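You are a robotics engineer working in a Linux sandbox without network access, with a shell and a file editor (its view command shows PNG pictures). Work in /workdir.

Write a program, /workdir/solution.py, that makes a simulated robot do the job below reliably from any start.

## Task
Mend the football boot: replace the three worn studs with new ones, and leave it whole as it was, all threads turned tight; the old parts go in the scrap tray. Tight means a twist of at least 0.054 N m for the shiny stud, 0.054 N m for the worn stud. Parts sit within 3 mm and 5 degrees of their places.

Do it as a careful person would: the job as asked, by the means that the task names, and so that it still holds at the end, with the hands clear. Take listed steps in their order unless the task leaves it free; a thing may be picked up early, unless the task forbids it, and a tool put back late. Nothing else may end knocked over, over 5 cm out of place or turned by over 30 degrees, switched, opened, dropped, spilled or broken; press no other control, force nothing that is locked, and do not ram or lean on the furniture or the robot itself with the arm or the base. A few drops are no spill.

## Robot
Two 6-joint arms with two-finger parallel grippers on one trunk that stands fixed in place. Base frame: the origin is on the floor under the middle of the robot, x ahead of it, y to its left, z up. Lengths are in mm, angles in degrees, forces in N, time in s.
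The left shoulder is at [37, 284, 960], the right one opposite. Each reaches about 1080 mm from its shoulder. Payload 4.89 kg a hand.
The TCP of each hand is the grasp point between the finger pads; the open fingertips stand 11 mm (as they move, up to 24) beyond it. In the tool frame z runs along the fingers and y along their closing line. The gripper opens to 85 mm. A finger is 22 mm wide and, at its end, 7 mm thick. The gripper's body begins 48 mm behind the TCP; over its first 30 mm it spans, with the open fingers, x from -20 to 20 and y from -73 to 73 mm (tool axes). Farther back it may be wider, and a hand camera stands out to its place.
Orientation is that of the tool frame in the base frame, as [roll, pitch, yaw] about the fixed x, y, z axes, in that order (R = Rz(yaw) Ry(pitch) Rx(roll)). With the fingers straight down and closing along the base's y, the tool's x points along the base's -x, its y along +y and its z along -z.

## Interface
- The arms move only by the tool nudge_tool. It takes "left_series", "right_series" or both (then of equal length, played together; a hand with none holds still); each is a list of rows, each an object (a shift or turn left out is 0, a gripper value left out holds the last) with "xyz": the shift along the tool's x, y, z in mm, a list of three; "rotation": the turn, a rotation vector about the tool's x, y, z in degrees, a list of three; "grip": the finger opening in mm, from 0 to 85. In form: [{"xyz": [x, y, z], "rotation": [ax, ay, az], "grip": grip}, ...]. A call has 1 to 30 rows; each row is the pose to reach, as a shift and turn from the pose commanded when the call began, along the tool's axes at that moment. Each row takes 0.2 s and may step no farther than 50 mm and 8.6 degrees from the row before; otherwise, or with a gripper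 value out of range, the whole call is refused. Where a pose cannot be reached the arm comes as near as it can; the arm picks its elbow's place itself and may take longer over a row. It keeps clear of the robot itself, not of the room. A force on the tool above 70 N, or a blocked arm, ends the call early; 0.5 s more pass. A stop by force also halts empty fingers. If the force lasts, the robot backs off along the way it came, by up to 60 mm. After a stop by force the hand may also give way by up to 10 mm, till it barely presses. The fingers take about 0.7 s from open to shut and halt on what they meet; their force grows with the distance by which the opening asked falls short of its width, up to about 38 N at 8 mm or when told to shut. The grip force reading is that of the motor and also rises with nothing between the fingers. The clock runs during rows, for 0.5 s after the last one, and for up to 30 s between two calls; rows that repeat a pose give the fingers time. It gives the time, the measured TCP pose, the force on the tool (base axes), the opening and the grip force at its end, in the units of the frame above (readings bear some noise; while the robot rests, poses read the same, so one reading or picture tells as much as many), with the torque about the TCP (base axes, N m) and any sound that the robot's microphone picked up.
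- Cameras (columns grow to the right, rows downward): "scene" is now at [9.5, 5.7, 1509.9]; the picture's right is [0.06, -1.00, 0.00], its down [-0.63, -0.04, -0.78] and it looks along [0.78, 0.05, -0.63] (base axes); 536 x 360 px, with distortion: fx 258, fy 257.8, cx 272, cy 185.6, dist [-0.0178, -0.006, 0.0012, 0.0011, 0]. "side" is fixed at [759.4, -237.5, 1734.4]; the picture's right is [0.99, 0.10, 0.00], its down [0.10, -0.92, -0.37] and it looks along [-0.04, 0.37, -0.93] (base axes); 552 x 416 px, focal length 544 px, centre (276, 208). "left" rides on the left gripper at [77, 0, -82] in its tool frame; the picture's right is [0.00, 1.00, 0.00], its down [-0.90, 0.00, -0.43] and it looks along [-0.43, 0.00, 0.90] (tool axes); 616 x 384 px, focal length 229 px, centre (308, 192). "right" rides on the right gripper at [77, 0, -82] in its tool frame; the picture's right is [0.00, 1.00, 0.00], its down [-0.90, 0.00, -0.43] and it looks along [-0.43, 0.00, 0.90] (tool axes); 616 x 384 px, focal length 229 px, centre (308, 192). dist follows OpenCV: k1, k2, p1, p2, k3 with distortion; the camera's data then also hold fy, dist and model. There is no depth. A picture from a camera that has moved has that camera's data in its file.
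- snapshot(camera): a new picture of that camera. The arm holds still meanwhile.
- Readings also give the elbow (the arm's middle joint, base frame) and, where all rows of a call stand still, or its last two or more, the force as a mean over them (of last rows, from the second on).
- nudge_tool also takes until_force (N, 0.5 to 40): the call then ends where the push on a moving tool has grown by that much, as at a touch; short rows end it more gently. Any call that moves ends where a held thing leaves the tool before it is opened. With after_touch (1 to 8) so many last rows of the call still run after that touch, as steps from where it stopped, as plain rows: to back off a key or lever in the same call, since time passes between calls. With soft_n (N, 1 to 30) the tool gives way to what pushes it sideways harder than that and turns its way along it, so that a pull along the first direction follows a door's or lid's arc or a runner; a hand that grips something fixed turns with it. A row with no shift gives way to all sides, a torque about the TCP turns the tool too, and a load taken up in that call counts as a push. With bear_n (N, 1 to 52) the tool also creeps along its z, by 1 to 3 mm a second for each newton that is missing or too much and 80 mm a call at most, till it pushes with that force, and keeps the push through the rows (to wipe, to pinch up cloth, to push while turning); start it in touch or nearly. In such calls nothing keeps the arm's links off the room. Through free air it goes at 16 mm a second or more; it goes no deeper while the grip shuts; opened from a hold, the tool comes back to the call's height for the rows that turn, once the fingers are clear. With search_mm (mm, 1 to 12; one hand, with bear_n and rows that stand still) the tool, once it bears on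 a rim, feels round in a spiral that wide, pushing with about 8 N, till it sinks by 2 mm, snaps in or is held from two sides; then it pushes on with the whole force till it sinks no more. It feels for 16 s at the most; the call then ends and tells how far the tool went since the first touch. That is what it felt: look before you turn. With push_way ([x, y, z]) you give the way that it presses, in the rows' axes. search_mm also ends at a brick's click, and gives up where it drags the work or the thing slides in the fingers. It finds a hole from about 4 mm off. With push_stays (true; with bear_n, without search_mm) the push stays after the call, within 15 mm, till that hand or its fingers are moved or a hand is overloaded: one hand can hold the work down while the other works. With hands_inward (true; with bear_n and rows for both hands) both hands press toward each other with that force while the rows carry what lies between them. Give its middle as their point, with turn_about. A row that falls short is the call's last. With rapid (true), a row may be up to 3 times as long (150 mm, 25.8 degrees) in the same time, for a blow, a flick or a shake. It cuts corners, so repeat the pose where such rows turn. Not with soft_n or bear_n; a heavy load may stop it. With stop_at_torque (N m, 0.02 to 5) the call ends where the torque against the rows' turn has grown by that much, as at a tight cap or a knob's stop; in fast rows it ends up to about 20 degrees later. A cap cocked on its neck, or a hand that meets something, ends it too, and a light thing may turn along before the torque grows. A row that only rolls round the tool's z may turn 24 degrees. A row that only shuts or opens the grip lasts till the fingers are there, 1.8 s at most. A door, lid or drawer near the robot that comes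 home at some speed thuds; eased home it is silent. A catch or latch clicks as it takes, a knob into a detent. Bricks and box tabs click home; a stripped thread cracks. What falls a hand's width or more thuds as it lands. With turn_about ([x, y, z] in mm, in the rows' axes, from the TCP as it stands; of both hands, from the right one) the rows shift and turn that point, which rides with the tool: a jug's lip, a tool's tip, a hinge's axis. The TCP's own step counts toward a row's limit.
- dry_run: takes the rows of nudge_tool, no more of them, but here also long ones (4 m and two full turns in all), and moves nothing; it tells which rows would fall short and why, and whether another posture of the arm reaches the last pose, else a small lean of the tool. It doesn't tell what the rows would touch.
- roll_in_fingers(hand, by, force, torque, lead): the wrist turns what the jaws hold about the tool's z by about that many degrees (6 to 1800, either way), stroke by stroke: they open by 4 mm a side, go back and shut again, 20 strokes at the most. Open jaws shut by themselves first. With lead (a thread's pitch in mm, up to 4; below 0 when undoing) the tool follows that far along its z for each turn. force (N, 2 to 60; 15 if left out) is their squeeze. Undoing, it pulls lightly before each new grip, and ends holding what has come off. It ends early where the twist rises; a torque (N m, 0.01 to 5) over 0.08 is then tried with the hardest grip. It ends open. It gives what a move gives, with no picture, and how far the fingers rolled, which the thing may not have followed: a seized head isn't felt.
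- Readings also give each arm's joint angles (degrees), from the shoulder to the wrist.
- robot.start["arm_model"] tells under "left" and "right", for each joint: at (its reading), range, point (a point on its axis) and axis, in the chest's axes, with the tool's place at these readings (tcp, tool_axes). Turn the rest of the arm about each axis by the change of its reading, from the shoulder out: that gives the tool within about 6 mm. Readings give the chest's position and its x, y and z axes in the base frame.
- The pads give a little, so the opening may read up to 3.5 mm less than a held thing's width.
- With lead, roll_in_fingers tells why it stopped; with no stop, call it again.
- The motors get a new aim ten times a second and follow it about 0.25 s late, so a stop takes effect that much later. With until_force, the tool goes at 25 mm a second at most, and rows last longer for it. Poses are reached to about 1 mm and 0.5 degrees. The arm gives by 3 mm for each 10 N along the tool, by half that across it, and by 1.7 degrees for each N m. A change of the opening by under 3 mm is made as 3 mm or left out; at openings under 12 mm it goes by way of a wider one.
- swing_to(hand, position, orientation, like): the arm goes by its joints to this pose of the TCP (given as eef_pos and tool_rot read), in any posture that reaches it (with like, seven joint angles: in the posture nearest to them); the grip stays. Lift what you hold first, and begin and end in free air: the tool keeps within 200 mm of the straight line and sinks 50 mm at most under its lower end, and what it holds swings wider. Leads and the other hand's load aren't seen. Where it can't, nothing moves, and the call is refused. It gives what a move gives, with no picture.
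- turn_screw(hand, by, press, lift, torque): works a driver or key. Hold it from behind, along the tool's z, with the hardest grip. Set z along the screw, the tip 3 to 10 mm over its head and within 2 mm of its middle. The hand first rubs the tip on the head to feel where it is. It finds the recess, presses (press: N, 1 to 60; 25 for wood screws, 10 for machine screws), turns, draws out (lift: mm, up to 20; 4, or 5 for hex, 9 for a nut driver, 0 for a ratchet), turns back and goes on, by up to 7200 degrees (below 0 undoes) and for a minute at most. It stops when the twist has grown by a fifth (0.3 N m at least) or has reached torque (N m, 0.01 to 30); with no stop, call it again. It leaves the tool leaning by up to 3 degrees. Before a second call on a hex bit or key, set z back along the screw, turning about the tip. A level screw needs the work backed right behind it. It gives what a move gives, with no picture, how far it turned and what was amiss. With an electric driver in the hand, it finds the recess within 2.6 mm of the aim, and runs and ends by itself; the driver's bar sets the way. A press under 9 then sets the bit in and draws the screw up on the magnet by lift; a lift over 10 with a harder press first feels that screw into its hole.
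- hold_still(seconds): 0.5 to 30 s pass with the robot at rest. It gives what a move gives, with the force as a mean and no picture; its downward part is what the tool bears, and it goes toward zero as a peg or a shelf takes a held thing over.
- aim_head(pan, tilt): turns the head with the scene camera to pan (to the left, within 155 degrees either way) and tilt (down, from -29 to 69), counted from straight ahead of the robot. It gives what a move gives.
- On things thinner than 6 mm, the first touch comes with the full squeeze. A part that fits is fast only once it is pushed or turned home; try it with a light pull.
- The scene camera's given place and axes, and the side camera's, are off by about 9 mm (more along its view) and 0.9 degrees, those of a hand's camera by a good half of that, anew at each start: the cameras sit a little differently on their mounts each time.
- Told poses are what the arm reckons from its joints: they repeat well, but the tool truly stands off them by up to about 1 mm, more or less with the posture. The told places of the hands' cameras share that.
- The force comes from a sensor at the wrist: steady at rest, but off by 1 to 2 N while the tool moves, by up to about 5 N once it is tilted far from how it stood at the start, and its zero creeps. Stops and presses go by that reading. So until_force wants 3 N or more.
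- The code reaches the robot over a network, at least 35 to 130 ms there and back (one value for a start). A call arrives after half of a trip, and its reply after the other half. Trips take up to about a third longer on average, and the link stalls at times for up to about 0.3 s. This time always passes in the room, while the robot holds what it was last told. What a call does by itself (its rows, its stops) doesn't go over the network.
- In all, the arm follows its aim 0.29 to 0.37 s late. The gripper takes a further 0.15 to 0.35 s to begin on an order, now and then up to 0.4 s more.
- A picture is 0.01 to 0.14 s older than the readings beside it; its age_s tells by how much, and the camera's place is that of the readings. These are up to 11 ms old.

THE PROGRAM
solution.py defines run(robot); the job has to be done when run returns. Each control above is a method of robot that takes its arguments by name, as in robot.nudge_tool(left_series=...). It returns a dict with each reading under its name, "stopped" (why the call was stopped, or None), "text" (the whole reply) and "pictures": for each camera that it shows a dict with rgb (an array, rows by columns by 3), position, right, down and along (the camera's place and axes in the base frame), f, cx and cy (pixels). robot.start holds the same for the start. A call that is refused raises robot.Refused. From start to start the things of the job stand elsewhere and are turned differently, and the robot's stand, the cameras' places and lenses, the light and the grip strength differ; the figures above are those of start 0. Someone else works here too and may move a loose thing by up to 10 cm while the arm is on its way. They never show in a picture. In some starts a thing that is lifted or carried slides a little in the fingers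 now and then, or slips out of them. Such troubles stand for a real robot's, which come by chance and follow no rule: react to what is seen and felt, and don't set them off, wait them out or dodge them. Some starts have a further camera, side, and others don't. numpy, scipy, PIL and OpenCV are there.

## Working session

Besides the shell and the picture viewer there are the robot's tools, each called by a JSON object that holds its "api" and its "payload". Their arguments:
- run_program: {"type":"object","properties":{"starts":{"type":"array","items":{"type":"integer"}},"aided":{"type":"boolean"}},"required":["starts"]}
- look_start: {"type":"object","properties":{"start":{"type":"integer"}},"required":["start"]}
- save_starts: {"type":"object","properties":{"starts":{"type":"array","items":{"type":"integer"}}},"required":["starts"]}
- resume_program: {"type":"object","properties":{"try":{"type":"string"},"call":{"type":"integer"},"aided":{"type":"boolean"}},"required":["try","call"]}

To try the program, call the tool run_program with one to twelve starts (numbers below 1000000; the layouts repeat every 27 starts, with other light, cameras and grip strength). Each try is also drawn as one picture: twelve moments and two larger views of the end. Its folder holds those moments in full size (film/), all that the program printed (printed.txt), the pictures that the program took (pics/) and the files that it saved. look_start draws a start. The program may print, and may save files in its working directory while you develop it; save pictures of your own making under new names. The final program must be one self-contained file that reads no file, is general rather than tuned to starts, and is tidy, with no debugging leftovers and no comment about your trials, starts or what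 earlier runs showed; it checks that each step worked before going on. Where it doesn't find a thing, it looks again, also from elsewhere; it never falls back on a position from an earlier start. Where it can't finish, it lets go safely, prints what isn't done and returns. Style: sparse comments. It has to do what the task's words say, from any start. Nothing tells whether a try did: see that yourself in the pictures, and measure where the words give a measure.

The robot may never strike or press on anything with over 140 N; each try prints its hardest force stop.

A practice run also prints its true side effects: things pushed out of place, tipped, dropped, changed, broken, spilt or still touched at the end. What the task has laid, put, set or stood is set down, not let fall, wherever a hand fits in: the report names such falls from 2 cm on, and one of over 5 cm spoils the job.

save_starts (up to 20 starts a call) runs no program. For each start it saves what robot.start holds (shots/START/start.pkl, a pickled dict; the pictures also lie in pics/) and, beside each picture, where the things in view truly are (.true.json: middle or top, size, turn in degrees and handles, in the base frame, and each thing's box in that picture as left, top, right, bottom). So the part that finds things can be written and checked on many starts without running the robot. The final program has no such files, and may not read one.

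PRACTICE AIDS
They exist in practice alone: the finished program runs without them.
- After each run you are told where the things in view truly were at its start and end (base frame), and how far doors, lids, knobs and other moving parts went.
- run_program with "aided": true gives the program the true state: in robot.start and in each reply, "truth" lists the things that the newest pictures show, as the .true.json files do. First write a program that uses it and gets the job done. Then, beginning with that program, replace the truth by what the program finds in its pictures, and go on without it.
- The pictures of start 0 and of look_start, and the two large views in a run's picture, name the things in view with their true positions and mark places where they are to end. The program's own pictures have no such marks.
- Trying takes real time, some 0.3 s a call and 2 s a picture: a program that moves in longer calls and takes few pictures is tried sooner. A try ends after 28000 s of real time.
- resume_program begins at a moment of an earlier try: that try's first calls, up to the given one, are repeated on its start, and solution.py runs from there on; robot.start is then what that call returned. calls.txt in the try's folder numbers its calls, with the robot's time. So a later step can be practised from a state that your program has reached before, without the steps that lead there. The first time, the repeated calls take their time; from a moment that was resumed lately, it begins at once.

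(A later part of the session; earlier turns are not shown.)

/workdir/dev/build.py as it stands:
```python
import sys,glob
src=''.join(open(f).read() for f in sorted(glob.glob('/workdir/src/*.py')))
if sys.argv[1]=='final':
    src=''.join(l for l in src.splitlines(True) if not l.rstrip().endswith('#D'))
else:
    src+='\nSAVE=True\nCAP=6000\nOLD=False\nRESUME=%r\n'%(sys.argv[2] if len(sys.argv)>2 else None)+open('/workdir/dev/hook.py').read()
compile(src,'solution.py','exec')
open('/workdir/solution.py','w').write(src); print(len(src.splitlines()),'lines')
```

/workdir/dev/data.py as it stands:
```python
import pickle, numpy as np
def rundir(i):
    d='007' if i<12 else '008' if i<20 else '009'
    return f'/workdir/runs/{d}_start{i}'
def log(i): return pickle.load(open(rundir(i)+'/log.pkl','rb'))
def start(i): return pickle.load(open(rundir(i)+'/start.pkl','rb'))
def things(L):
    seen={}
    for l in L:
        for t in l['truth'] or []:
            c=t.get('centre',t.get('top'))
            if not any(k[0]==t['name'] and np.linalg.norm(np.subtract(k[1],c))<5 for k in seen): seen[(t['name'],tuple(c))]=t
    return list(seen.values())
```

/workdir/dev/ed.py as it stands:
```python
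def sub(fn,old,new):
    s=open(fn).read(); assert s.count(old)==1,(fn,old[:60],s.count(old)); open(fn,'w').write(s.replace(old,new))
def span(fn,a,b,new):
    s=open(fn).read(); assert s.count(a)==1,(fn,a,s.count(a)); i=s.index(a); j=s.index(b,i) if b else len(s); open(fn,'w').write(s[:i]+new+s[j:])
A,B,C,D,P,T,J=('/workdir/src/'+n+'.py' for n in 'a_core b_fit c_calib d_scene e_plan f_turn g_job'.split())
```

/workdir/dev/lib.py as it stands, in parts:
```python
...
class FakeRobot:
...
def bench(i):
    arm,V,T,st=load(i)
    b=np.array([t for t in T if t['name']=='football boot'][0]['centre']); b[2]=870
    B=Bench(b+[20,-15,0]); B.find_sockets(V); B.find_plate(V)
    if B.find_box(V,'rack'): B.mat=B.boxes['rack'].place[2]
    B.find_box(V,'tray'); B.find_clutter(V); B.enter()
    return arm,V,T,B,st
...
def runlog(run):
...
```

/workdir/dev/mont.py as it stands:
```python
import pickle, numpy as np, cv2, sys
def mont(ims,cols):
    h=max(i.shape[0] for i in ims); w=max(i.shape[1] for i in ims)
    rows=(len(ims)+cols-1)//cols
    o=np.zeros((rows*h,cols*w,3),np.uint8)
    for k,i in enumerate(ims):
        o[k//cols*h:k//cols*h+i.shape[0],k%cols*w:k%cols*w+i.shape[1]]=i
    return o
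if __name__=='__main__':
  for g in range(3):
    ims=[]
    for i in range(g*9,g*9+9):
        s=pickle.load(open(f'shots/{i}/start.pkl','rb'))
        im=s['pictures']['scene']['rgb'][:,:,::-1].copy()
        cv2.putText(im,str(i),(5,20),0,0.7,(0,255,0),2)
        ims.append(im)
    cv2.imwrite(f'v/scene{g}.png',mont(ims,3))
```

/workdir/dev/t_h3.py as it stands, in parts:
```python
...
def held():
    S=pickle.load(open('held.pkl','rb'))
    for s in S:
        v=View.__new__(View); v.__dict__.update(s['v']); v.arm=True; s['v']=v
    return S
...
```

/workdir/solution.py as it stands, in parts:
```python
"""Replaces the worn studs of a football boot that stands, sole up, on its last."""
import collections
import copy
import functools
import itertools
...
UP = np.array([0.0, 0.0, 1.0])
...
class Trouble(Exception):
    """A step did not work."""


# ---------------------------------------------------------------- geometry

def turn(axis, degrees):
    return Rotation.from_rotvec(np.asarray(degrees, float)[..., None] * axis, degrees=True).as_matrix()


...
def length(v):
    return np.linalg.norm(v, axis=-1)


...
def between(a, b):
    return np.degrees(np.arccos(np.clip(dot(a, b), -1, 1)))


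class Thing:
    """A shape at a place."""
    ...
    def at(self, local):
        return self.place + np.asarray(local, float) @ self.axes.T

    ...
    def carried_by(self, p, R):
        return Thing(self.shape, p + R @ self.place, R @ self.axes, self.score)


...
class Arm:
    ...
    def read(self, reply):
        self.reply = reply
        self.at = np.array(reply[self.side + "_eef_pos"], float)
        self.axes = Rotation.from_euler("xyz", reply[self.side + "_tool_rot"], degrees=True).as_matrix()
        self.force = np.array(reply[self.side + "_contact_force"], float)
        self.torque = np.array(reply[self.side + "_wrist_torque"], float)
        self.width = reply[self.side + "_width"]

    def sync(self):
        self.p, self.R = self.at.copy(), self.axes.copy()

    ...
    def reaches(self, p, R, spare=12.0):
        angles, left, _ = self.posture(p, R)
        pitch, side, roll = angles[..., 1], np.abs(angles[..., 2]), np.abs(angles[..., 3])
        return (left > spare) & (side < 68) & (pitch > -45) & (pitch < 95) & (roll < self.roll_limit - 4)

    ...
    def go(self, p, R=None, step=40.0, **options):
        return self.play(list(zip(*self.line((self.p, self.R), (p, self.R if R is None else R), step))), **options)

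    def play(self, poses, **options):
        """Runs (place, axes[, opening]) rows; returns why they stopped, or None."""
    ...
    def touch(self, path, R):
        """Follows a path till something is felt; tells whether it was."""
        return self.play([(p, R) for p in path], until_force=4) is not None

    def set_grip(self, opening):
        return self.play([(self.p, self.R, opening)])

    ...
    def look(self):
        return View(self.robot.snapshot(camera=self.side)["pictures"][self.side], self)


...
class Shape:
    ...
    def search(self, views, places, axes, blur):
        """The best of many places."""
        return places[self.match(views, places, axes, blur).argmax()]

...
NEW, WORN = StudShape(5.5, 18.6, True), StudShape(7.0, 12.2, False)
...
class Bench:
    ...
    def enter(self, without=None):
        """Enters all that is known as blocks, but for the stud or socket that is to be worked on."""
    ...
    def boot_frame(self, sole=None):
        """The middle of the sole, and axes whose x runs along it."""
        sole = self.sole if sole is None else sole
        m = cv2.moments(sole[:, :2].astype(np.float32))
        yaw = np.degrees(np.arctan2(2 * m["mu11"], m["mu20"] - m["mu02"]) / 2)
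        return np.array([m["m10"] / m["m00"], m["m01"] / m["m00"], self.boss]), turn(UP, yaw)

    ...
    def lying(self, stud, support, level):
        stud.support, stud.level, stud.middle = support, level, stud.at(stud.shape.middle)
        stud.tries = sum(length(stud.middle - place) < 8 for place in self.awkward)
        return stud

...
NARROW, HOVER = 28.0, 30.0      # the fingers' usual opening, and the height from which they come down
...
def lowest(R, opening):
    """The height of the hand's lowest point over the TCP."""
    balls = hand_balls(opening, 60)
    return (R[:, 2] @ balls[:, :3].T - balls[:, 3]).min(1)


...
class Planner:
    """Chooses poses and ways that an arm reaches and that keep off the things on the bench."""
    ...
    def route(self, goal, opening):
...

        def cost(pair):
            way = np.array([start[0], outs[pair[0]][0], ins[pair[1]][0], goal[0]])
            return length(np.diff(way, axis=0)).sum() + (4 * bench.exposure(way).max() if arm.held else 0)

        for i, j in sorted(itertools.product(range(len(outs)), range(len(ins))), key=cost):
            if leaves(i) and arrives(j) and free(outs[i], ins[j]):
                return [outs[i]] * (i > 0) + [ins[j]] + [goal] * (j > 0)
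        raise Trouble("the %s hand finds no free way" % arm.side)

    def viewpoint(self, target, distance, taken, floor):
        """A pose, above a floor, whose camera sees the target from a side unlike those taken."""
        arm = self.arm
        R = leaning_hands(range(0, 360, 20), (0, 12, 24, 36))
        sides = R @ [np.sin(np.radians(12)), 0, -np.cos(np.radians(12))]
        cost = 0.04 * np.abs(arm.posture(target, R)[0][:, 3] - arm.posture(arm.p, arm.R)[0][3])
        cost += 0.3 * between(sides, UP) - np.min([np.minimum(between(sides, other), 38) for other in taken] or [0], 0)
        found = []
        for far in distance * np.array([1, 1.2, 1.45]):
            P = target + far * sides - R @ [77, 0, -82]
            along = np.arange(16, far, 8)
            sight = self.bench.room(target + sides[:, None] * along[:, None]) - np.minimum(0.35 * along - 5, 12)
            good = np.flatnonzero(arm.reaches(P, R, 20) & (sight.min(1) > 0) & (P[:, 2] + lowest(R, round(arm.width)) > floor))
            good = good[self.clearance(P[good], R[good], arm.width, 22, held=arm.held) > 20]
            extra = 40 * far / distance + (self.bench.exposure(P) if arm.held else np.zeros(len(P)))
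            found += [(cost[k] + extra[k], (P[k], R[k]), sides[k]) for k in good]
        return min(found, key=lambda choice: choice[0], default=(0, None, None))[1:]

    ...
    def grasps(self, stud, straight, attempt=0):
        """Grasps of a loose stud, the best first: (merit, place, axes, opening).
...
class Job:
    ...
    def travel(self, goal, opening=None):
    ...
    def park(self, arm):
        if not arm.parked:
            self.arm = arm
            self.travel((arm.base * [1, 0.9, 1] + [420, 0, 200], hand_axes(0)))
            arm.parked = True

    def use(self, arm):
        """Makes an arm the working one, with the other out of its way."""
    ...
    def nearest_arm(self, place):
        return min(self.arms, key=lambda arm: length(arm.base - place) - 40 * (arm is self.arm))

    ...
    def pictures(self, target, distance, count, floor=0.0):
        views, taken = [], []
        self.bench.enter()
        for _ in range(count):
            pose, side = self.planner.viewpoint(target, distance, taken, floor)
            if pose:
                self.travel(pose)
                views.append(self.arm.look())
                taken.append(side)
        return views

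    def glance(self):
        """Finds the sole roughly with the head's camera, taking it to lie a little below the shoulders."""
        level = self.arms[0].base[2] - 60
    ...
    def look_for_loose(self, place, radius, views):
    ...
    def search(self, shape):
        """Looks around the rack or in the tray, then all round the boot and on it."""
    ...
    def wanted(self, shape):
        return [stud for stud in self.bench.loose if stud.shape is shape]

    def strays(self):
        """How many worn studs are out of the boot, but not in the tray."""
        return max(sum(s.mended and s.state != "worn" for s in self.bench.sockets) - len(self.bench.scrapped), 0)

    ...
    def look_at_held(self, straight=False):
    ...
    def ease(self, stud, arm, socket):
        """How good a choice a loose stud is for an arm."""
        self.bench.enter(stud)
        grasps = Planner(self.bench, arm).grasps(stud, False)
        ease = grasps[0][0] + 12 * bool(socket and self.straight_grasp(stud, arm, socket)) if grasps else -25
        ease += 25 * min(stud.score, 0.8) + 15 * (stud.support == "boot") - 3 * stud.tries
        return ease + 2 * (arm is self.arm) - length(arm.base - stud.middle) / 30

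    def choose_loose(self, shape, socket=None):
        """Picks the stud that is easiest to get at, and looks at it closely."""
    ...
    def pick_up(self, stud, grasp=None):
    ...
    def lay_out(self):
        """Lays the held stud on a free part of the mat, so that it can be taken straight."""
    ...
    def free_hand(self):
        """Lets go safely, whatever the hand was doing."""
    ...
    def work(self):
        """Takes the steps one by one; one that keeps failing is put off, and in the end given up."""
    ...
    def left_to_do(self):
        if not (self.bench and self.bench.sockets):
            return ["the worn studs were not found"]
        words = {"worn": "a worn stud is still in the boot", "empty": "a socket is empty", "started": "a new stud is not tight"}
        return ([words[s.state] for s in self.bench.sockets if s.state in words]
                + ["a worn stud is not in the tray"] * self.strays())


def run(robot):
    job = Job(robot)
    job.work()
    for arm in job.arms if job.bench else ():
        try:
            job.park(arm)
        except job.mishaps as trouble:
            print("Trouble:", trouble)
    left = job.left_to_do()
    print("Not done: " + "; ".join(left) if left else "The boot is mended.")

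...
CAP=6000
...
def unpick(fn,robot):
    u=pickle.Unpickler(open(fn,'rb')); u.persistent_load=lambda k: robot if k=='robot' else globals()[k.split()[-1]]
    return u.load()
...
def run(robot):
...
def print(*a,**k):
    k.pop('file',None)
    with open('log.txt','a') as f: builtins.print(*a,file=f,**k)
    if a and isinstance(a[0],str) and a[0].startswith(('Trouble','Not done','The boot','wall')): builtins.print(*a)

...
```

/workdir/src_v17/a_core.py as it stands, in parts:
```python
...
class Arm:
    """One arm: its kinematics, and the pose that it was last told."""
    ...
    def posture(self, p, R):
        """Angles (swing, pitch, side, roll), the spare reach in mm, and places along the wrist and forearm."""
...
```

```bash
cd /workdir && sed -n '618,636p' runs/021_start298/calls.txt | tr '\n' ';'; ls runs/017_start136/state_* | tr '\n' ' '; grep '^==' runs/017_start136/log.txt; grep -n "#D" src/*.py | cut -c1-170
```

```text
618 1348.3 s nudge_tool;619 1349.8 s nudge_tool;620 1352.0 s nudge_tool;621 1357.6 s nudge_tool;622 1357.7 s snapshot;623 1359.0 s nudge_tool;624 1360.0 s nudge_tool;625 1360.9 s nudge_tool;626 1361.8 s nudge_tool;627 1363.0 s hold_still;628 1368.1 s nudge_tool;629 1369.7 s hold_still;630 1370.8 s hold_still;631 1372.1 s nudge_tool;632 1373.7 s nudge_tool;633 1377.4 s nudge_tool;634 1380.8 s nudge_tool;635 1380.9 s snapshot;636 1383.9 s nudge_tool;runs/017_start136/state_1.z runs/017_start136/state_146.z runs/017_start136/state_214.z runs/017_start136/state_282.z runs/017_start136/state_318.z runs/017_start136/state_32.z runs/017_start136/state_352.z runs/017_start136/state_453.z runs/017_start136/state_476.z runs/017_start136/state_513.z runs/017_start136/state_568.z runs/017_start136/state_587.z runs/017_start136/state_616.z runs/017_start136/state_641.z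 runs/017_start136/state_677.z runs/017_start136/state_738.z == [0] t=0.0 glance
== [1] t=0.0 use
== [32] t=49.0 take_out [891.  87.]
== [146] t=318.2 take_out [831. 143.]
== [214] t=460.2 take_out [717.  94.]
== [282] t=605.1 supply [890.  86.]
== [318] t=705.5 supply [890.  86.]
== [352] t=776.4 drive_home [891.  86.]
== [453] t=1014.3 supply [830. 142.]
== [476] t=1081.9 supply [830. 142.]
== [513] t=1154.5 drive_home [830. 142.]
== [568] t=1273.0 supply [716.  94.]
== [587] t=1316.6 use
== [616] t=1358.2 supply [716.  95.]
== [641] t=1426.4 supply [716.  95.]
== [677] t=1496.4 drive_home [716.  94.]
== [738] t=1616.3 _insp
src/d_scene.py:259:        print("   track %d %.2f" % (len(group.members), fit.score), (fit.place - about)[:2].round(1), round(bearing(fit.axes[:, 0]), 1))  #D
src/d_scene.py:358:                print("   in a socket: %.2f" % stud.score, socket.state, stud.place - socket.place)  #D
src/d_scene.py:369:        print("   loose", *("%s %s %s t%.0f %.2f;" % ("new" if s.shape is NEW else "worn", s.support, s.middle.round(1), between(s.axes[:, 2], UP), s.s
src/f_turn.py:14:        print("   pull %.1f: %.1f" % (rise, pull))  #D
src/f_turn.py:72:        print("   grip %.0f w%.1f e%.1f F%s" % (socket.turns_in, arm.width, (arm.at - socket.place) @ across, arm.force)) if later or abs((arm.at - socke
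src/f_turn.py:121:            print("   twist %.0f %.3f w%.1f" % (self.socket.turns_in, twist, self.arm.width), self.arm.force)  #D
src/g_job.py:143:        print("survey", arm.side, len(views), arm.lens.round(1), "boss %.1f mat %.1f" % (bench.boss, bench.mat), {k: b.place[:2].round() for k, b in benc
src/g_job.py:158:            print("   stud in: %.2f" % stud.score, stud.shape is NEW, (stud.place - rough).round(1), "flat %.0f" % ((bearing(stud.axes[:, 0]) - socket.fl
src/g_job.py:233:        print("   held %.2f w%.1f" % (held.score, arm.width), held.place.round(1), held.axes[:, 2].round(2), "moved", (held.place - arm.held.place).round
src/g_job.py:292:        print("pick %s lean %.0f open %d short %.1f" % (stud.middle.round(1), between(R[:, 2], -UP), opening, short), touched, arm.force)  #D
src/g_job.py:312:        print("set down", touched, "%.1f" % (arm.at[2] - p[2]), arm.at)  #D
src/g_job.py:375:        print("strokes", self.arm.side, socket.place.round(1), "sweep %d lean %.0f" % (plan[0], between(plan[2][1][:, 2], -UP)), "t", self.arm.reply["tim
src/g_job.py:394:        print("out at %.0f" % socket.turns_in)  #D
src/g_job.py:445:            print("insert", shift.round(), touched, (arm.at - aim).round(1), "sweep", sweep, "lean %.0f" % between(R[:, 2], -UP), arm.force)  #D
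src/g_job.py:472:            print("tight at %.0f" % socket.turns_in)  #D
src/g_job.py:529:            self.begin(step)  #D
src/g_job.py:534:                isinstance(trouble, Trouble) or __import__("traceback").print_exc(file=__import__("sys").stdout)  #D
```

```bash
cd /workdir && python dev/build.py dev && cat >> solution.py <<'E'

def _run(robot):
    import zlib; open('/tmp/_state','wb').write(zlib.decompress(open('/workdir/runs/017_start136/state_568.z','rb').read())); job=unpick('/tmp/_state',robot)
    for a in job.arms:
        a.read(robot.start); a.sync(); a.grip=a.width; a.calibrated=False; a.lens=np.zeros(6)
    B=job.bench; B.loose=[]; B.awkward=[]; job.surveyed=False; B.enter()
    job.lost_at=[job.arms[0].at.copy()]
    job.work(); print('Not done:',job.left_to_do())
    for a in job.arms: job.park(a)
E
echo
```

```text
1998 lines
```

{"api": "resume_program", "payload": {"try": "021_start298", "call": 633, "aided": true}}

```text
start 298: the program ran to its end; ended at 2310 s after 537 calls; force stops 0; side effects: none; picture: runs/023_start298/film.png
truly, at the start (base frame, mm): shiny stud middle [903.0, -16.0, 749.0], turned 97.0 degrees; shiny stud middle [716.0, 135.0, 909.0], turned 0.0 degrees; shiny stud middle [831.0, 86.0, 909.0], turned 0.0 degrees; shiny stud middle [884.0, 43.0, 749.0], turned 79.0 degrees; shiny stud middle [732.0, 36.0, 749.0], turned 125.0 degrees; shiny stud middle [891.0, 141.0, 909.0], turned 0.0 degrees; worn stud middle [716.0, 94.0, 906.0], turned 0.0 degrees; worn stud middle [831.0, 144.0, 906.0], turned 0.0 degrees; worn stud middle [891.0, 87.0, 906.0], turned 0.0 degrees; scrap tray top [835.0, 258.0, 745.0], turned 0.0 degrees; navy cream jar middle [673.0, 363.0, 761.0], turned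 -90.0 degrees; brown cream jar middle [674.0, -136.0, 769.0], turned 0.0 degrees; football boot middle [819.0, 115.0, 822.0], turned 0.0 degrees; shine brush middle [712.0, -213.0, 768.0], turned 0.0 degrees; suede brush middle [783.0, 363.0, 760.0], turned -2.0 degrees; thumb nut middle [658.0, -312.0, 747.0], turned -90.0 degrees
truly, at the end (base frame, mm): shiny stud middle [716.0, 94.0, 909.0], turned -45.0 degrees; shiny stud middle [716.0, 135.0, 909.0], turned 0.0 degrees; shiny stud middle [831.0, 86.0, 909.0], turned 0.0 degrees; shiny stud middle [661.0, 126.0, 749.0], turned -127.0 degrees; shiny stud middle [891.0, 86.0, 909.0], turned 44.0 degrees; shiny stud middle [891.0, 140.0, 909.0], turned 0.0 degrees; worn stud middle [834.0, 258.0, 754.0], turned 90.0 degrees; worn stud middle [865.0, 258.0, 754.0], turned 90.0 degrees; worn stud middle [808.0, 256.0, 753.0], turned -24.0 degrees; scrap tray top [835.0, 258.0, 745.0], turned 0.0 degrees; spacer middle [658.0, -368.0, 757.0], turned -90.0 degrees; navy cream jar middle [673.0, 363.0, 761.0], turned -90.0 degrees; sole brush middle [663.0, -465.0, 760.0], turned -88.0 degrees
truly, parts that move: brown carton right top flap turns from 90 (shut) to 0 (open) degrees: -0 at the start, -0 to -0 on the way, -0 at the end; brown carton right wall turns from 90 (shut) to 0 (open) degrees: 2 at the start, 2 to 2 on the way, 2 at the end; brown carton right bottom flap turns from 90 (shut) to 0 (open) degrees: -0 at the start, -0 to -0 on the way, -0 at the end; brown carton back bottom flap turns from 90 (shut) to 0 (open) degrees: 0 at the start, 0 to 0 on the way, 0 at the end; brown carton front bottom flap turns from 90 (shut) to 0 (open) degrees: 0 at the start, 0 to 0 on the way, 0 at the end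; brown carton back wall turns from 90 (shut) to 0 (open) degrees: 178 at the start, 178 to 178 on the way, 178 at the end
Trouble: the left hand did not get through: None
Trouble: the right hand finds no free way
Trouble: a new stud is not to be seen in its socket
Trouble: a new stud is not to be seen in its socket
Trouble: a new stud is not to be seen in its socket
Trouble: a new stud is not to be seen in its socket
Trouble: a new stud is not to be seen in its socket
Trouble: a new stud is not to be seen in its socket
Not done: []
wall 1054 cpu 123 sim 2310.2
```

```bash
cd /workdir && head -90 runs/023_start298/log.txt | cut -c1-260
```

```text
== [0] t=1377.4 use
   track 5 0.69 [1.4 1.2] -0.1
survey left 14 [ 0.1 -0.8  0.9 -0.3 -0.1 -0.5] boss 900.6 mat 739.8 {'plate': array([796., 115.]), 'rack': array([819.,  -5.]), 'tray': array([836., 258.])} [('e', 717.2, 95.0), ('s', 891.4, 87.1), ('s', 832.6, 144.1), ('s', 831.6, 85.8), ('s', 891.6, 140.6), 
== [30] t=1426.7 look_for_lost
   [35] left hand out of reach, approached as far as the arm can: row 12 (row 12: the arm would meet the robot's body; short by 8.0 mm and 7.0 degrees)
Trouble: the left hand did not get through: None
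== [37] t=1439.0 use
   track 5 0.59 [-0.1  0.4] -0.1
survey left 12 [ 0.1 -0.8  0.9 -0.3 -0.1 -0.5] boss 900.6 mat 739.8 {'plate': array([796., 115.]), 'rack': array([819.,  -5.]), 'tray': array([835., 258.])} [('e', 717.0, 95.6), ('s', 891.3, 87.4), ('s', 832.6, 144.5), ('s', 831.5, 86.2), ('s', 891.6, 140.9), 
== [62] t=1475.3 supply [717.  96.]
   loose new table [933.2  73.7 749.5] t90 0.86; new table [717.9 -54.6 749.8] t64 0.70; new table [703.3 -54.6 750.1] t64 0.69;
   loose
   track 5 0.71 [-1.   0.1] -0.2
survey right 14 [ 3.6 -0.  -7.8 -0.6  0.1  0.5] boss 900.6 mat 739.8 {'plate': array([795., 116.]), 'rack': array([818.,  -5.]), 'tray': array([834., 258.])} [('e', 716.0, 96.0), ('s', 890.2, 87.3), ('s', 831.7, 144.6), ('s', 830.5, 86.3), ('s', 890.7, 140.8),
   loose new table [932.4  73.3 749.4] t90 0.90;
      true err [ 0.2 -0.5  0.4] tilt 90
Trouble: the right hand finds no free way
== [122] t=1630.9 use
   track 5 0.66 [ 1.3 -0.7] 0.1
survey left 12 [ 0.1 -0.8  0.9 -0.3 -0.1 -0.5] boss 900.6 mat 739.8 {'plate': array([797., 115.]), 'rack': array([818.,  -5.]), 'tray': array([836., 258.])} [('e', 717.3, 95.1), ('s', 891.6, 86.8), ('s', 832.9, 143.9), ('s', 831.8, 85.6), ('s', 891.9, 140.2), 
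== [148] t=1672.0 supply [717.  95.]
   loose new table [932.3  73.  749.9] t90 0.89;
      true err [ 0.  -0.8  0.9] tilt 90
pick [932.3  73.  749.9] lean 36 open 25 short 0.6 True [1.1 1.8 1.8]
   held 1.24 w18.5 [ 9.8  0.6 16.2] [-0.52 -0.11  0.85] moved [-0.9 -1.3 -0.7] 22
      true centre err (tool) [1.7 0.5 0.6] tilt 91 mine 113
set down True -1.1 [680.9   2.6 770.6]
== [172] t=1738.8 supply [717.  95.]
   loose new table [673.5   8.7 749.4] t90 1.07;
      true err [-0.7  0.4  0.4] tilt 90
   track 5 0.61 [-1.5  0.8] 0.0
   stud in: 0.13 True [ 2.2  0.3 -0.7] flat -29
pick [673.5   8.7 749.4] lean 64 open 29 short 0.9 True [ 1.9 -1.   3.7]
   held 0.75 w18.5 [-1.4  0.  26.6] [-0.44  0.   -0.9 ] moved [0.4 0.1 0.4] 0
      true centre err (tool) [-0.5  0.2 -0.3] tilt 1 mine 0
insert [0. 0. 0.] True [-0.7 -0.4  2.4] sweep 80 lean 26 [-3.2 -1.8  1.3]
   pull 2.0: 2.6
   pull 3.5: 4.4
== [208] t=1809.8 drive_home [716.  96.]
   track 5 0.61 [-0.1  0.2] -0.1
   stud in: 1.19 True [-0.1 -0.7  1.4] flat -14
strokes right [715.7  95.4 900.6] sweep 336 lean 0 t 1818.6
   grip 80 w16.0 e-0.6 F[ 0.2 -2.2  1.6]
   grip 80 w16.0 e0.0 F[0.5 0.4 1.6]
   pull 2.0: 5.3
   twist 2146 -0.060 w16.0 [0.3 0.5 1.6]
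   twist 2149 0.120 w16.0 [0.4 0.1 1.7]
   twist 2150 0.110 w16.0 [ 0.2 -0.5  1.5]
   twist 2152 0.121 w16.0 [0.7 0.9 1.4]
   twist 2153 0.131 w16.0 [1.3 0.6 2. ]
   twist 2155 0.120 w16.0 [ 0.5 -0.2  1.6]
   twist 2156 0.110 w16.0 [0.6 0.4 1.8]
   twist 2158 0.160 w16.0 [0.6 0.4 1.1]
tight at 2158
== [267] t=1933.2 _insp
   track 6 0.65 [ 0.1 -0.8] -0.0
   stud in: 0.89 True [0.3 0.8 0.8] flat 1
   track 6 0.68 [0.6 0.1] 0.0
   stud in: 1.00 True [-0.5  0.   2.2] flat 3
   track 6 0.68 [-0.  -0.1] -0.2
   stud in: 0.24 True [-2.7  1.6  0.4] flat -25
Trouble: a new stud is not to be seen in its socket
== [286] t=1960.7 use
   track 6 0.72 [1.2 0.1] 0.3
survey left 12 [ 0.1 -0.8  0.9 -0.3 -0.1 -0.5] boss 900.6 mat 739.8 {'plate': array([797., 115.]), 'rack': array([818.,  -5.]), 'tray': array([835., 258.])} [('s', 717.4, 93.8), ('s', 891.7, 87.1), ('s', 833.0, 144.1), ('s', 832.0, 85.8), ('s', 892.0, 140.5), 
== [312] t=2000.9 _insp
   track 4 0.76 [-0.3  0.6] -0.3
   stud in: 0.97 True [-0.1  0.5  1.6] flat 1
   track 6 0.61 [-0.2  0.5] 0.1
   stud in: 0.95 True [-0.1 -0.1  1.4] flat 5
   track 5 0.65 [ 0.2 -0.1] 0.0
   stud in: 0.23 True [-0.1 -0.1 -3.3] flat 6
Trouble: a new stud is not to be seen in its socket
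== [331] t=2026.4 use
   track 6 0.59 [-0.1  0.2] -0.0
survey left 14 [ 0.1 -0.8  0.9 -0.3 -0.1 -0.5] boss 900.6 mat 739.8 {'plate': array([796., 116.]), 'rack': array([819.,  -5.]), 'tray': array([835., 257.])} [('s', 717.1, 94.6), ('s', 891.4, 87.3), ('s', 832.9, 144.5), ('s', 831.6, 86.2), ('s', 891.8, 140.7), 
== [360] t=2066.9 _insp
   track 6 0.57 [-0.   0.3] -0.1
   stud in: 0.95 True [-0.   0.2  1.6] flat 1
   track 4 0.83 [-0.2 -0.4] 0.1
   stud in: 1.03 True [0.1 0.1 1.2] flat 0
   track 6 0.64 [0.  0.1] -0.1
   stud in: 0.18 True [ 0.1 -1.1 -1.1] flat -1
Trouble: a new stud is not to be seen in its socket
== [379] t=2094.3 use
   track 6 0.61 [0.3 0.1] 0.2
survey left 12 [ 0.1 -0.8  0.9 -0.3 -0.1 -0.5] boss 900.6 mat 739.8 {'plate': array([796., 115.]), 'rack': array([819.,  -5.]), 'tray': array([836., 258.])} [('s', 717.2, 94.4), ('s', 891.5, 87.2), ('s', 832.9, 144.4), ('s', 831.7, 86.1), ('s', 891.9, 140.7), 
== [404] t=2129.6 _insp
   track 6 0.62 [0.1 0.2] -0.1
   stud in: 1.02 True [-0.4  0.3  2.4] flat 0
```

```bash
cd /workdir/dev && cat > t_self.py <<'E'
from lib import *
L,view=runlog('023_start298')
arm=Arm(FakeRobot(data.start(1)),'left')
for l in L:
    if 28<=l['n']<=40:
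        s=l['state']; arm.read(s); print(l['n'],arm.at,arm.axes[:,2],arm.posture(arm.at,arm.axes)[:2],s['left_joint angles'] if 'left_joint angles' in s else [k for k in s])
job=unpick('/workdir/runs/023_start298/state_37.z'); a=job.arms[0]; print(a.p,a.R[:,2],a.posture(a.p,a.R)[:2])
job=unpick('/workdir/runs/023_start298/state_30.z'); print(job.lost_at)
E
OMP_NUM_THREADS=1 python t_self.py; grep -h "would meet\|out of reach" ../runs/*/log.txt ../runs/*/printed.txt | cut -c1-220 | head
```

```text
29 [883.1  95.1 985.8] [-0.   -0.41 -0.91] (array([  -6.36,    2.64,  -23.83, -166.73]), np.float64(34.38210984703085)) [6.3, 56.0, 0.0, 33.3, 91.9, 66.2, 166.7]
32 [376.8 375.3 882.2] [ 0.21 -0.   -0.98] (array([  20.31,   11.12,   -4.27, -160.18]), np.float64(621.2578733320715)) [-20.3, -22.5, 0.0, 152.7, 141.3, 85.7, 160.1]
34 [404.5 455.1 868.2] [ 0.   -0.59 -0.81] (array([  47.59,  -28.03,  -23.58, -126.59]), np.float64(503.83832776329155)) [-47.6, -0.8, 0.0, 135.2, 106.3, 66.4, 126.6]
39 [ 739.2  161.9 1052.9] [ 0.1  -0.18 -0.98] (array([  -6.92,    6.88,   -9.62, -127.27]), np.float64(157.6397936530892)) [6.9, 26.6, 0.0, 72.5, 106.0, 80.4, 127.3]
[363.9 385.2 898. ] [ 0.29  0.19 -0.94] (array([  13.96,   19.46,    6.4 , -114.69]), np.float64(644.3935155144375))
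[array([ 481. ,  378.1, 1160.2])]
   [307] right hand out of reach, approached as far as the arm can: row 6 (row 6: the arm would meet the other arm; short by 3.0 mm and 1.0 degrees)
   [35] left hand out of reach, approached as far as the arm can: row 12 (row 12: the arm would meet the robot's body; short by 8.0 mm and 7.0 degrees)
```

```bash
cd /workdir/dev && cat > e17.py <<'E'
from ed import *
sub(A,'import collections\n','import collections\nimport contextlib\n')
sub(A,'''    """A step did not work."""
''','''    """A step did not work."""


class NoWay(Trouble):
    """A hand cannot get to a pose; it has not moved."""
''')
sub(P,'raise Trouble("the %s hand finds no free way"','raise NoWay("the %s hand finds no free way"')
sub(P,'''        cost += 0.3 * between(sides, UP) - np.min([np.minimum(between(sides, other), 38) for other in taken] or [0], 0)
''','''        novelty = np.min([between(sides, other) for other in taken] + [np.full(len(R), 38)], 0)
        cost += 0.3 * between(sides, UP) - novelty
''')
sub(P,'''            good = np.flatnonzero(arm.reaches(P, R, 20) & (sight.min(1) > 0) & (P[:, 2] + lowest(R, round(arm.width)) > floor))
''','''            high = P[:, 2] + lowest(R, round(arm.width)) > floor
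            good = np.flatnonzero(arm.reaches(P, R, 20) & (sight.min(1) > 0) & high & (novelty > 6))
''')
sub(J,'''                self.travel(pose)
                views.append(self.arm.look())
                taken.append(side)
''','''                taken.append(side)
                with contextlib.suppress(NoWay):
                    self.travel(pose)
                    views.append(self.arm.look())
''')
span(J,'        return ([words[s.state]','def run(','''        left = [words[s.state] for s in self.bench.sockets if s.state in words] + ["a worn stud is not in the tray"] * self.strays()
        return left or ["the last look did not bear the work out"] * (not self.inspected)


''')
E
python e17.py; cat > plant.py <<'E'

def plant(job,dx,dy,yaw):
    B=job.bench; plate=B.boxes['plate']; m=plate.at([dx,dy,0]); on=abs(dx)<110 and abs(dy)<60
    lev=B.mat+15*on; ax=turn(UP,yaw)@turn([0,1,0],90); p=m-ax@NEW.middle; p[2]=lev+8
    ghost=B.lying(Thing(NEW,p,ax,0.9),'plate' if on else 'table',lev)
    arm=job.arms[0 if dy>0 else 1]
    B.enter(); G=Planner(B,arm).grasps(ghost,False)
    if not G: print('no plant grasp'); return None
    job.search(NEW); near=job.nearest_arm; arms=job.arms
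    stud=max(job.wanted(NEW),key=lambda s:job.ease(s,arm,None)); job.use(arm)
    stud=min(job.look_for_loose(stud.middle,50,job.pictures(stud.middle+8*UP,150,3)),key=lambda s:length(s.middle-stud.middle))
    job.pick_up(stud); job.look_at_held(); B.enter()
    _,p,R,opening,way=G[0]; h=arm.held.carried_by(p,R); p=p+max(0,lev+1-h.at(NEW.hull)[:,2].min())*UP+UP
    try: job.travel((p-HOVER*way,R))
    except NoWay: print('no plant way'); job.lay_out(); return None
    arm.touch(p+np.r_[-HOVER:0.1:3][:,None]*way,R); arm.held=None
    arm.play([(arm.p,arm.R,25),(arm.p,arm.R),(arm.p,arm.R)]); arm.go(arm.p-HOVER*way,step=6); arm.set_grip(28)
    print('PLANTED at',m.round()); return m
def _run(robot):
    global CAP; CAP=20000
    job=Job(robot); job.glance(); job.use(job.nearest_arm(job.bench.boot_frame()[0])); B=job.bench; wanted=job.wanted
    for t in TARGETS:
        job.wanted=wanted
        try: m=plant(job,*t)
        except Trouble as e: print('Trouble planting',e); job.free_hand(); continue
        if m is None: continue
        old=list(B.loose); job.wanted=lambda shape:[s for s in wanted(shape) if all(length(s.middle-o.middle)>15 for o in old)]
        B.phantoms=[]; B.awkward=[]; B.bar=0.57; t0=robot.last['time']; ok=False
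        for k in range(3):
            try:
                job.use(job.nearest_arm(B.boot_frame()[0])) if not job.surveyed else 0
                s=job.choose_loose(NEW); job.pick_up(s); job.look_at_held(); job.lay_out(); ok=True; break
            except Trouble as e: print('Trouble:',e); job.surveyed=False; job.free_hand()
        print('Trouble? RESULT',t,ok,k,round(robot.last['time']-t0))
E
cd .. && python dev/build.py dev && cat dev/plant.py >> solution.py && echo 'TARGETS=[(135,-25,20),(130,15,100),(85,25,60),(20,-42,0),(50,40,90),(-60,45,30),(90,-35,140),(150,0,0)]' >> solution.py
```

```text
2006 lines
```

{"api": "run_program", "payload": {"starts": [10,4], "aided": true}}

```text
start 10: the program ran to its end; ended at 1784 s after 754 calls; force stops 0; side effects: kit brush tipped; stud boot tipped; kit brush was pushed out of place; stud boot was pushed out of place; picture: runs/024_start10/film.png
truly, at the start (base frame, mm): shiny stud middle [884.0, -126.0, 752.0], turned -84.0 degrees; shiny stud middle [716.0, 35.0, 909.0], turned 0.0 degrees; shiny stud middle [831.0, -14.0, 909.0], turned 0.0 degrees; shiny stud middle [814.0, -149.0, 749.0], turned -68.0 degrees; shiny stud middle [759.0, -137.0, 749.0], turned 29.0 degrees; shiny stud middle [891.0, 41.0, 909.0], turned 0.0 degrees; worn stud middle [716.0, -6.0, 906.0], turned 0.0 degrees; worn stud middle [831.0, 44.0, 906.0], turned 0.0 degrees; worn stud middle [891.0, -13.0, 906.0], turned 0.0 degrees; scrap tray top [818.0, 155.0, 745.0], turned 0.0 degrees; shine brush middle [712.0, -313.0, 768.0], turned 0.0 degrees; brown cream jar middle [674.0, -236.0, 769.0], turned 0.0 degrees; black cream jar middle [752.0, -236.0, 769.0], turned 0.0 degrees; dauber brush middle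 [818.0, -313.0, 787.0], turned -90.0 degrees; navy cream jar middle [673.0, 263.0, 761.0], turned -90.0 degrees; thumb nut middle [658.0, -412.0, 747.0], turned -90.0 degrees
truly, at the end (base frame, mm): shiny stud middle [811.0, 87.0, 749.0], turned 63.0 degrees; shiny stud middle [770.0, 270.0, 792.0], turned -8.0 degrees; shiny stud middle [883.0, 250.0, 842.0], turned -8.0 degrees; shiny stud middle [598.0, -41.0, 748.0], turned -134.0 degrees; shiny stud middle [719.0, 149.0, 749.0], turned -114.0 degrees; shiny stud middle [943.0, 245.0, 787.0], turned -8.0 degrees; worn stud middle [769.0, 263.0, 833.0], turned -8.0 degrees; worn stud middle [883.0, 250.0, 784.0], turned -8.0 degrees; worn stud middle [942.0, 238.0, 840.0], turned -8.0 degrees; scrap tray top [811.0, 163.0, 746.0], turned -6.0 degrees; stud rack middle [816.0, -100.0, 751.0], turned -3.0 degrees; dauber brush middle [818.0, -233.0, 787.0], turned -90.0 degrees; black cream jar middle [752.0, -236.0, 769.0], turned 0.0 degrees; football boot middle [859.0, 167.0, 807.0], turned -8.0 degrees; brown cream jar middle [674.0, -236.0, 769.0], turned 0.0 degrees; scrap tray middle [811.0, 163.0, 754.0], turned -6.0 degrees
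truly, parts that move: brown carton right bottom flap turns from 90 (shut) to 0 (open) degrees: -0 at the start, -0 to -0 on the way, -0 at the end; brown carton right top flap turns from 90 (shut) to 0 (open) degrees: -0 at the start, -0 to -0 on the way, -0 at the end; brown carton right wall turns from 90 (shut) to 0 (open) degrees: 2 at the start, 2 to 2 on the way, 2 at the end; brown carton back bottom flap turns from 90 (shut) to 0 (open) degrees: 0 at the start, 0 to 0 on the way, 0 at the end; brown carton back top flap turns from 90 (shut) to 0 (open) degrees: 0 at the start, 0 to 0 on the way, 0 at the end
Trouble: the fingers did not get round a stud
Trouble: the fingers did not get round a stud
Trouble: the fingers did not get round a stud
Trouble? RESULT (85, 25, 60) False 2 435
Trouble: no new stud is to be seen
Trouble: the fingers did not get round a stud
Trouble: the fingers did not get round a stud
Trouble? RESULT (20, -42, 0) False 2 529
Trouble planting the fingers did not get round a stud
Trouble planting the fingers did not get round a stud
Trouble: the fingers did not get round a stud
Trouble: the right hand finds no free way
Trouble: the fingers did not get round a stud
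Trouble? RESULT (90, -35, 140) False 2 259
Trouble planting the right hand did not get through: None
wall 2181 cpu 549 sim 1783.6

start 4: the program ran to its end; ended at 561 s after 242 calls; force stops 0; side effects: none; picture: runs/024_start4/film.png
truly, at the start (base frame, mm): shiny stud middle [784.0, -247.0, 749.0], turned -54.0 degrees; shiny stud middle [716.0, -65.0, 909.0], turned 0.0 degrees; shiny stud middle [831.0, -114.0, 909.0], turned 0.0 degrees; shiny stud middle [903.0, -176.0, 749.0], turned 94.0 degrees; shiny stud middle [901.0, -217.0, 749.0], turned -74.0 degrees; shiny stud middle [891.0, -59.0, 909.0], turned 0.0 degrees; worn stud middle [716.0, -106.0, 906.0], turned 0.0 degrees; worn stud middle [831.0, -56.0, 906.0], turned 0.0 degrees; worn stud middle [891.0, -113.0, 906.0], turned 0.0 degrees; scrap tray top [794.0, 65.0, 745.0], turned 0.0 degrees; navy cream jar middle [673.0, 163.0, 761.0], turned -90.0 degrees; brown carton right bottom flap middle [683.0, 305.0, 745.0], turned to -0.0 degrees (shut 90.0, open 0.0); brown carton back bottom flap middle [679.0, 340.0, 752.0], turned to 0.0 degrees (shut 90.0, open 0.0); suede brush middle [783.0, 163.0, 760.0], turned -2.0 degrees; brown carton right wall middle [773.0, 305.0, 745.0], turned to 2.0 degrees (shut 90.0, open 0.0); brown carton back wall middle [773.0, 340.0, 752.0], turned to 178.0 degrees (shut 90.0, open 0.0)
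truly, at the end (base frame, mm): shiny stud middle [810.0, -121.0, 768.0], turned 144.0 degrees; shiny stud middle [716.0, -64.0, 909.0], turned 0.0 degrees; shiny stud middle [831.0, -114.0, 909.0], turned 0.0 degrees; shiny stud middle [903.0, -176.0, 749.0], turned 94.0 degrees; shiny stud middle [901.0, -217.0, 749.0], turned -74.0 degrees; shiny stud middle [891.0, -59.0, 909.0], turned 0.0 degrees; worn stud middle [716.0, -105.0, 906.0], turned 0.0 degrees; worn stud middle [831.0, -56.0, 906.0], turned 0.0 degrees; worn stud middle [891.0, -113.0, 906.0], turned 0.0 degrees; scrap tray top [794.0, 65.0, 745.0], turned 0.0 degrees; stud rack middle [818.0, -205.0, 751.0], turned 0.0 degrees; football boot middle [818.0, -85.0, 822.0], turned 0.0 degrees; dauber brush middle [818.0, -333.0, 787.0], turned -90.0 degrees; black cream jar middle [752.0, -336.0, 769.0], turned 0.0 degrees; shine caddy middle [810.0, -373.0, 754.0], turned 0.0 degrees; brown cream jar middle [674.0, -336.0, 769.0], turned 0.0 degrees
truly, parts that move: brown carton right bottom flap turns from 90 (shut) to 0 (open) degrees: -0 at the start, -0 to -0 on the way, -0 at the end; brown carton back bottom flap turns from 90 (shut) to 0 (open) degrees: 0 at the start, 0 to 0 on the way, 0 at the end; brown carton right wall turns from 90 (shut) to 0 (open) degrees: 2 at the start, 2 to 2 on the way, 2 at the end; brown carton back wall turns from 90 (shut) to 0 (open) degrees: 178 at the start, 178 to 178 on the way, 178 at the end; brown carton right top flap turns from 90 (shut) to 0 (open) degrees: -0 at the start, -0 to -0 on the way, -0 at the end; brown carton back top flap turns from 90 (shut) to 0 (open) degrees: 0 at the start, 0 to 0 on the way, 0 at the end
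Trouble planting the fingers did not get round a stud
Trouble: the right hand finds no free way
Trouble: the fingers did not get round a stud
Trouble: the fingers did not get round a stud
Trouble? RESULT (20, -42, 0) False 2 232
Traceback (most recent call last):
  File "solution.py", line 1998, in run
    else: _run(robot)
          ~~~~^^^^^^^
  File "solution.py", line 2030, in _run
    try: m=plant(job,*t)
           ~~~~~^^^^^^^^
  File "solution.py", line 2017, in plant
    stud=min(job.look_for_loose(stud.middle,50,job.pictures(stud.middle+8*UP,150,3)),key=lambda s:length(s.middle-stud.middle))
ValueError: min() iterable argument is empty
wall 647 cpu 173 sim 561.1
```

```bash
cd /workdir && cut -c1-230 runs/024_start10/log.txt | grep -v "^   loose$" | head -130
```

```text
survey left 14 [  3.3  -0.4 -10.9  -0.1   0.2   0.1] boss 900.9 mat 740.1 {'plate': array([796.,  15.]), 'rack': array([819., -92.]), 'tray': array([818., 155.])} [('w', 716.6, -5.2), ('w', 831.4, 44.2), ('w', 891.4, -12.6), ('s',
no plant grasp
no plant grasp
   track 6 0.87 [-0.5 -0.6] 0.2
survey right 14 [-5.6 -0.6  3.5 -0.4  0.4 -0. ] boss 900.9 mat 740.1 {'plate': array([795.,  15.]), 'rack': array([818., -93.]), 'tray': array([817., 154.])} [('w', 716.1, -6.1), ('w', 830.8, 43.7), ('w', 890.9, -13.0), ('s', 830.
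   loose new table [ 759.6 -137.   749.5] t90 1.06; new table [ 883.3 -126.4  752.2] t126 0.98; new table [ 814.3 -149.2  749.4] t90 0.95;
   loose new table [ 759.1 -136.8  750.2] t90 1.04; new table [ 813.9 -149.   749.7] t90 0.99;
pick [ 759.1 -136.8  750.2] lean 3 open 33 short 0.0 True [-0.4  0.   1.6]
   held 1.07 w24.0 [-5.   7.1 18.5] [-0.16 -0.98 -0.1 ] moved [-0.5 -0.1  1.2] 5
      true centre err (tool) [-0.4  0.7  0.6] tilt 91 mine 87
PLANTED at [881.  39. 740.]
   loose new table [ 814.1 -149.9  748.6] t90 0.85; new table [ 883.8 -127.6  751. ] t121 0.78; new plate [880.2  32.5 766.2] t131 0.73;
   loose new plate [876.9  33.7 765.7] t128 0.62;
   loose new table [ 883.5 -127.1  751.4] t125 0.88; new table [ 814.3 -149.8  748.3] t90 0.84;
   loose new table [ 883.6 -126.9  751.8] t124 0.94; new table [ 814.5 -149.9  749.2] t90 0.89;
   loose new plate [879.6  35.3 765.4] t90 0.80;
   loose new plate [881.8  32.4 763.7] t100 0.86;
      true err [ 2.6 -2.5 -3.1] tilt 90
pick [881.8  32.4 763.7] lean 52 open 33 short 4.1 True [-1.  -1.5  2.2]
Trouble: the fingers did not get round a stud
   track 6 0.83 [-0.  -0.2] -0.1
survey left 12 [  3.3  -0.4 -10.9  -0.1   0.2   0.1] boss 900.9 mat 740.1 {'plate': array([795.,  15.]), 'rack': array([818., -93.]), 'tray': array([818., 155.])} [('w', 716.0, -6.1), ('w', 830.9, 43.5), ('w', 890.8, -13.3), ('s',
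   loose new plate [881.6  33.5 765.5] t102 0.95;
      true err [ 2.3 -1.4 -1.4] tilt 90
pick [881.6  33.5 765.5] lean 46 open 33 short 4.1 True [-1.2 -0.4  2.5]
Trouble: the fingers did not get round a stud
   track 6 0.84 [-0.3 -0.1] -0.0
survey left 13 [  3.3  -0.4 -10.9  -0.1   0.2   0.1] boss 900.9 mat 740.1 {'plate': array([795.,  14.]), 'rack': array([818., -93.]), 'tray': array([818., 155.])} [('w', 715.7, -6.1), ('w', 830.6, 43.4), ('w', 890.5, -13.5), ('s',
   loose new plate [881.8  31.9 763.6] t102 0.89;
      true err [ 2.5 -3.  -3.2] tilt 90
pick [881.8  31.9 763.6] lean 50 open 33 short 4.5 True [-0.5 -0.9  2.2]
Trouble: the fingers did not get round a stud
Trouble? RESULT (85, 25, 60) False 2 435
   track 6 0.85 [0.4 0.3] 0.1
survey right 12 [-5.6 -0.6  3.5 -0.4  0.4 -0. ] boss 900.9 mat 740.1 {'plate': array([795.,  15.]), 'rack': array([818., -93.]), 'tray': array([818., 154.])} [('w', 716.1, -6.0), ('w', 830.9, 43.7), ('w', 891.0, -13.0), ('s', 830.
   loose new table [ 814.6 -150.1  749.7] t90 0.90;
pick [ 814.6 -150.1  749.7] lean 1 open 33 short 0.2 True [-0.5 -0.5  1.3]
   held 1.12 w24.0 [-0.8 -7.1 17. ] [-0.16  0.98 -0.1 ] moved [-1.1 -0.2  0.7] 7
      true centre err (tool) [-1.7 -0.4  0.7] tilt 88 mine 84
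PLANTED at [814. -28. 740.]
   loose new table [ 883.1 -126.7  752.2] t123 0.98; new plate [877.1  30.3 767.3] t146 0.73; new plate [811.2 -30.4 766.5] t79 0.72;
   loose new plate [814.6 -31.1 765.7] t107 0.59;
   loose new table [ 883.3 -127.2  750.5] t121 0.88; new plate [812.7 -31.  765.6] t95 0.85;
   loose new table [ 883.1 -127.3  750.9] t121 0.89;
   loose new table [ 883.5 -127.   751.5] t124 0.94;
   loose new plate [880.1  35.3 765.3] t95 0.88;
   loose new plate [879.1  36.5 765.2] t77 0.75;
   loose new table [ 883.3 -127.5  750.7] t122 0.86;
Trouble: no new stud is to be seen
   track 6 0.83 [-0.3  0.1] 0.0
survey right 12 [-5.6 -0.6  3.5 -0.4  0.4 -0. ] boss 900.9 mat 740.1 {'plate': array([795.,  15.]), 'rack': array([818., -93.]), 'tray': array([816., 154.])} [('w', 715.9, -6.0), ('w', 830.6, 43.7), ('w', 890.7, -12.9), ('s', 830.
   loose new table [ 883.1 -127.2  751. ] t122 0.84; new plate [811.7 -30.8 766.7] t83 0.80;
   loose new plate [813.  -29.8 765.3] t90 0.87;
      true err [-0.2  1.  -1.7] tilt 90
pick [813.  -29.8 765.3] lean 34 open 33 short 3.3 True [0.4 0.7 1.4]
Trouble: the fingers did not get round a stud
   track 6 0.84 [0.8 0.1] -0.1
survey left 13 [  3.3  -0.4 -10.9  -0.1   0.2   0.1] boss 900.9 mat 740.1 {'plate': array([796.,  15.]), 'rack': array([819., -92.]), 'tray': array([818., 156.])} [('w', 716.6, -5.7), ('w', 831.5, 43.9), ('w', 891.5, -12.9), ('s',
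   loose new plate [811.7 -29.8 765. ] t90 0.69;
      true err [-1.6  1.  -2. ] tilt 90
pick [811.7 -29.8 765. ] lean 34 open 33 short 3.5 True [ 0.1 -3.4  1.3]
Trouble: the fingers did not get round a stud
Trouble? RESULT (20, -42, 0) False 2 529
   track 6 0.78 [-0.6 -0.6] 0.1
survey left 12 [  3.3  -0.4 -10.9  -0.1   0.2   0.1] boss 900.9 mat 740.1 {'plate': array([795.,  14.]), 'rack': array([818., -93.]), 'tray': array([819., 154.])} [('w', 716.1, -6.4), ('w', 830.9, 43.3), ('w', 890.9, -13.4), ('s',
   loose new plate [880.1  32.9 765.4] t90 0.83;
pick [880.1  32.9 765.4] lean 50 open 33 short 4.7 True [-0.8 -1.1  3.2]
Trouble planting the fingers did not get round a stud
   loose new plate [881.7  32.7 764.8] t101 0.88;
pick [881.7  32.7 764.8] lean 47 open 33 short 3.9 True [-1.3 -0.4  2.3]
Trouble planting the fingers did not get round a stud
   loose new table [ 882.7 -127.4  751.6] t125 0.64;
pick [ 882.7 -127.4  751.6] lean 6 open 29 short 0.0 True [-0.4 -0.4  0.2]
   held 0.98 w18.0 [-11.1   0.1  11.3] [ 0.76 -0.01  0.66] moved [-0.5 -1.  -0.6] 7
      true centre err (tool) [-0.2 -0.6  0.6] tilt 125 mine 132
PLANTED at [885. -22. 740.]
   loose new plate [884.   -5.6 768. ] t131 0.79; new plate [812.1 -30.  766.2] t84 0.74; new plate [878.8  37.1 768.3] t61 0.70;
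   loose new plate [878.6  37.4 765.5] t90 0.80; new plate [881.7 -12.2 767.7] t180 0.79;
      true err [-1.3  2.8 -2.5] tilt 166
pick [881.7 -12.2 767.7] lean 45 open 29 short 4.1 True [-0.4 -5.1  0.2]
Trouble: the fingers did not get round a stud
   track 6 0.83 [0.  0.5] 0.1
survey right 14 [-5.6 -0.6  3.5 -0.4  0.4 -0. ] boss 900.9 mat 740.1 {'plate': array([795.,  15.]), 'rack': array([818., -93.]), 'tray': array([818., 154.])} [('w', 716.1, -6.1), ('w', 830.8, 43.9), ('w', 891.0, -12.7), ('s', 830.
   loose new plate [882.  -12.2 768.1] t180 0.82;
      true err [-1.   2.8 -2.1] tilt 166
Trouble: the right hand finds no free way
   track 6 0.84 [-0.3 -0.2] 0.0
survey right 14 [-5.6 -0.6  3.5 -0.4  0.4 -0. ] boss 900.9 mat 740.1 {'plate': array([795.,  15.]), 'rack': array([818., -93.]), 'tray': array([817., 154.])} [('w', 715.8, -6.3), ('w', 830.5, 43.6), ('w', 890.7, -12.9), ('s', 830.
   loose new plate [882.7 -12.4 767.5] t180 0.71;
      true err [-0.3  2.6 -2.6] tilt 166
pick [882.7 -12.4 767.5] lean 57 open 25 short 3.2 True [ 0.  -6.2  0.6]
Trouble: the fingers did not get round a stud
Trouble? RESULT (90, -35, 140) False 2 259
Trouble planting the right hand did not get through: None
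wall 2181 cpu 549 sim 1783.6
```

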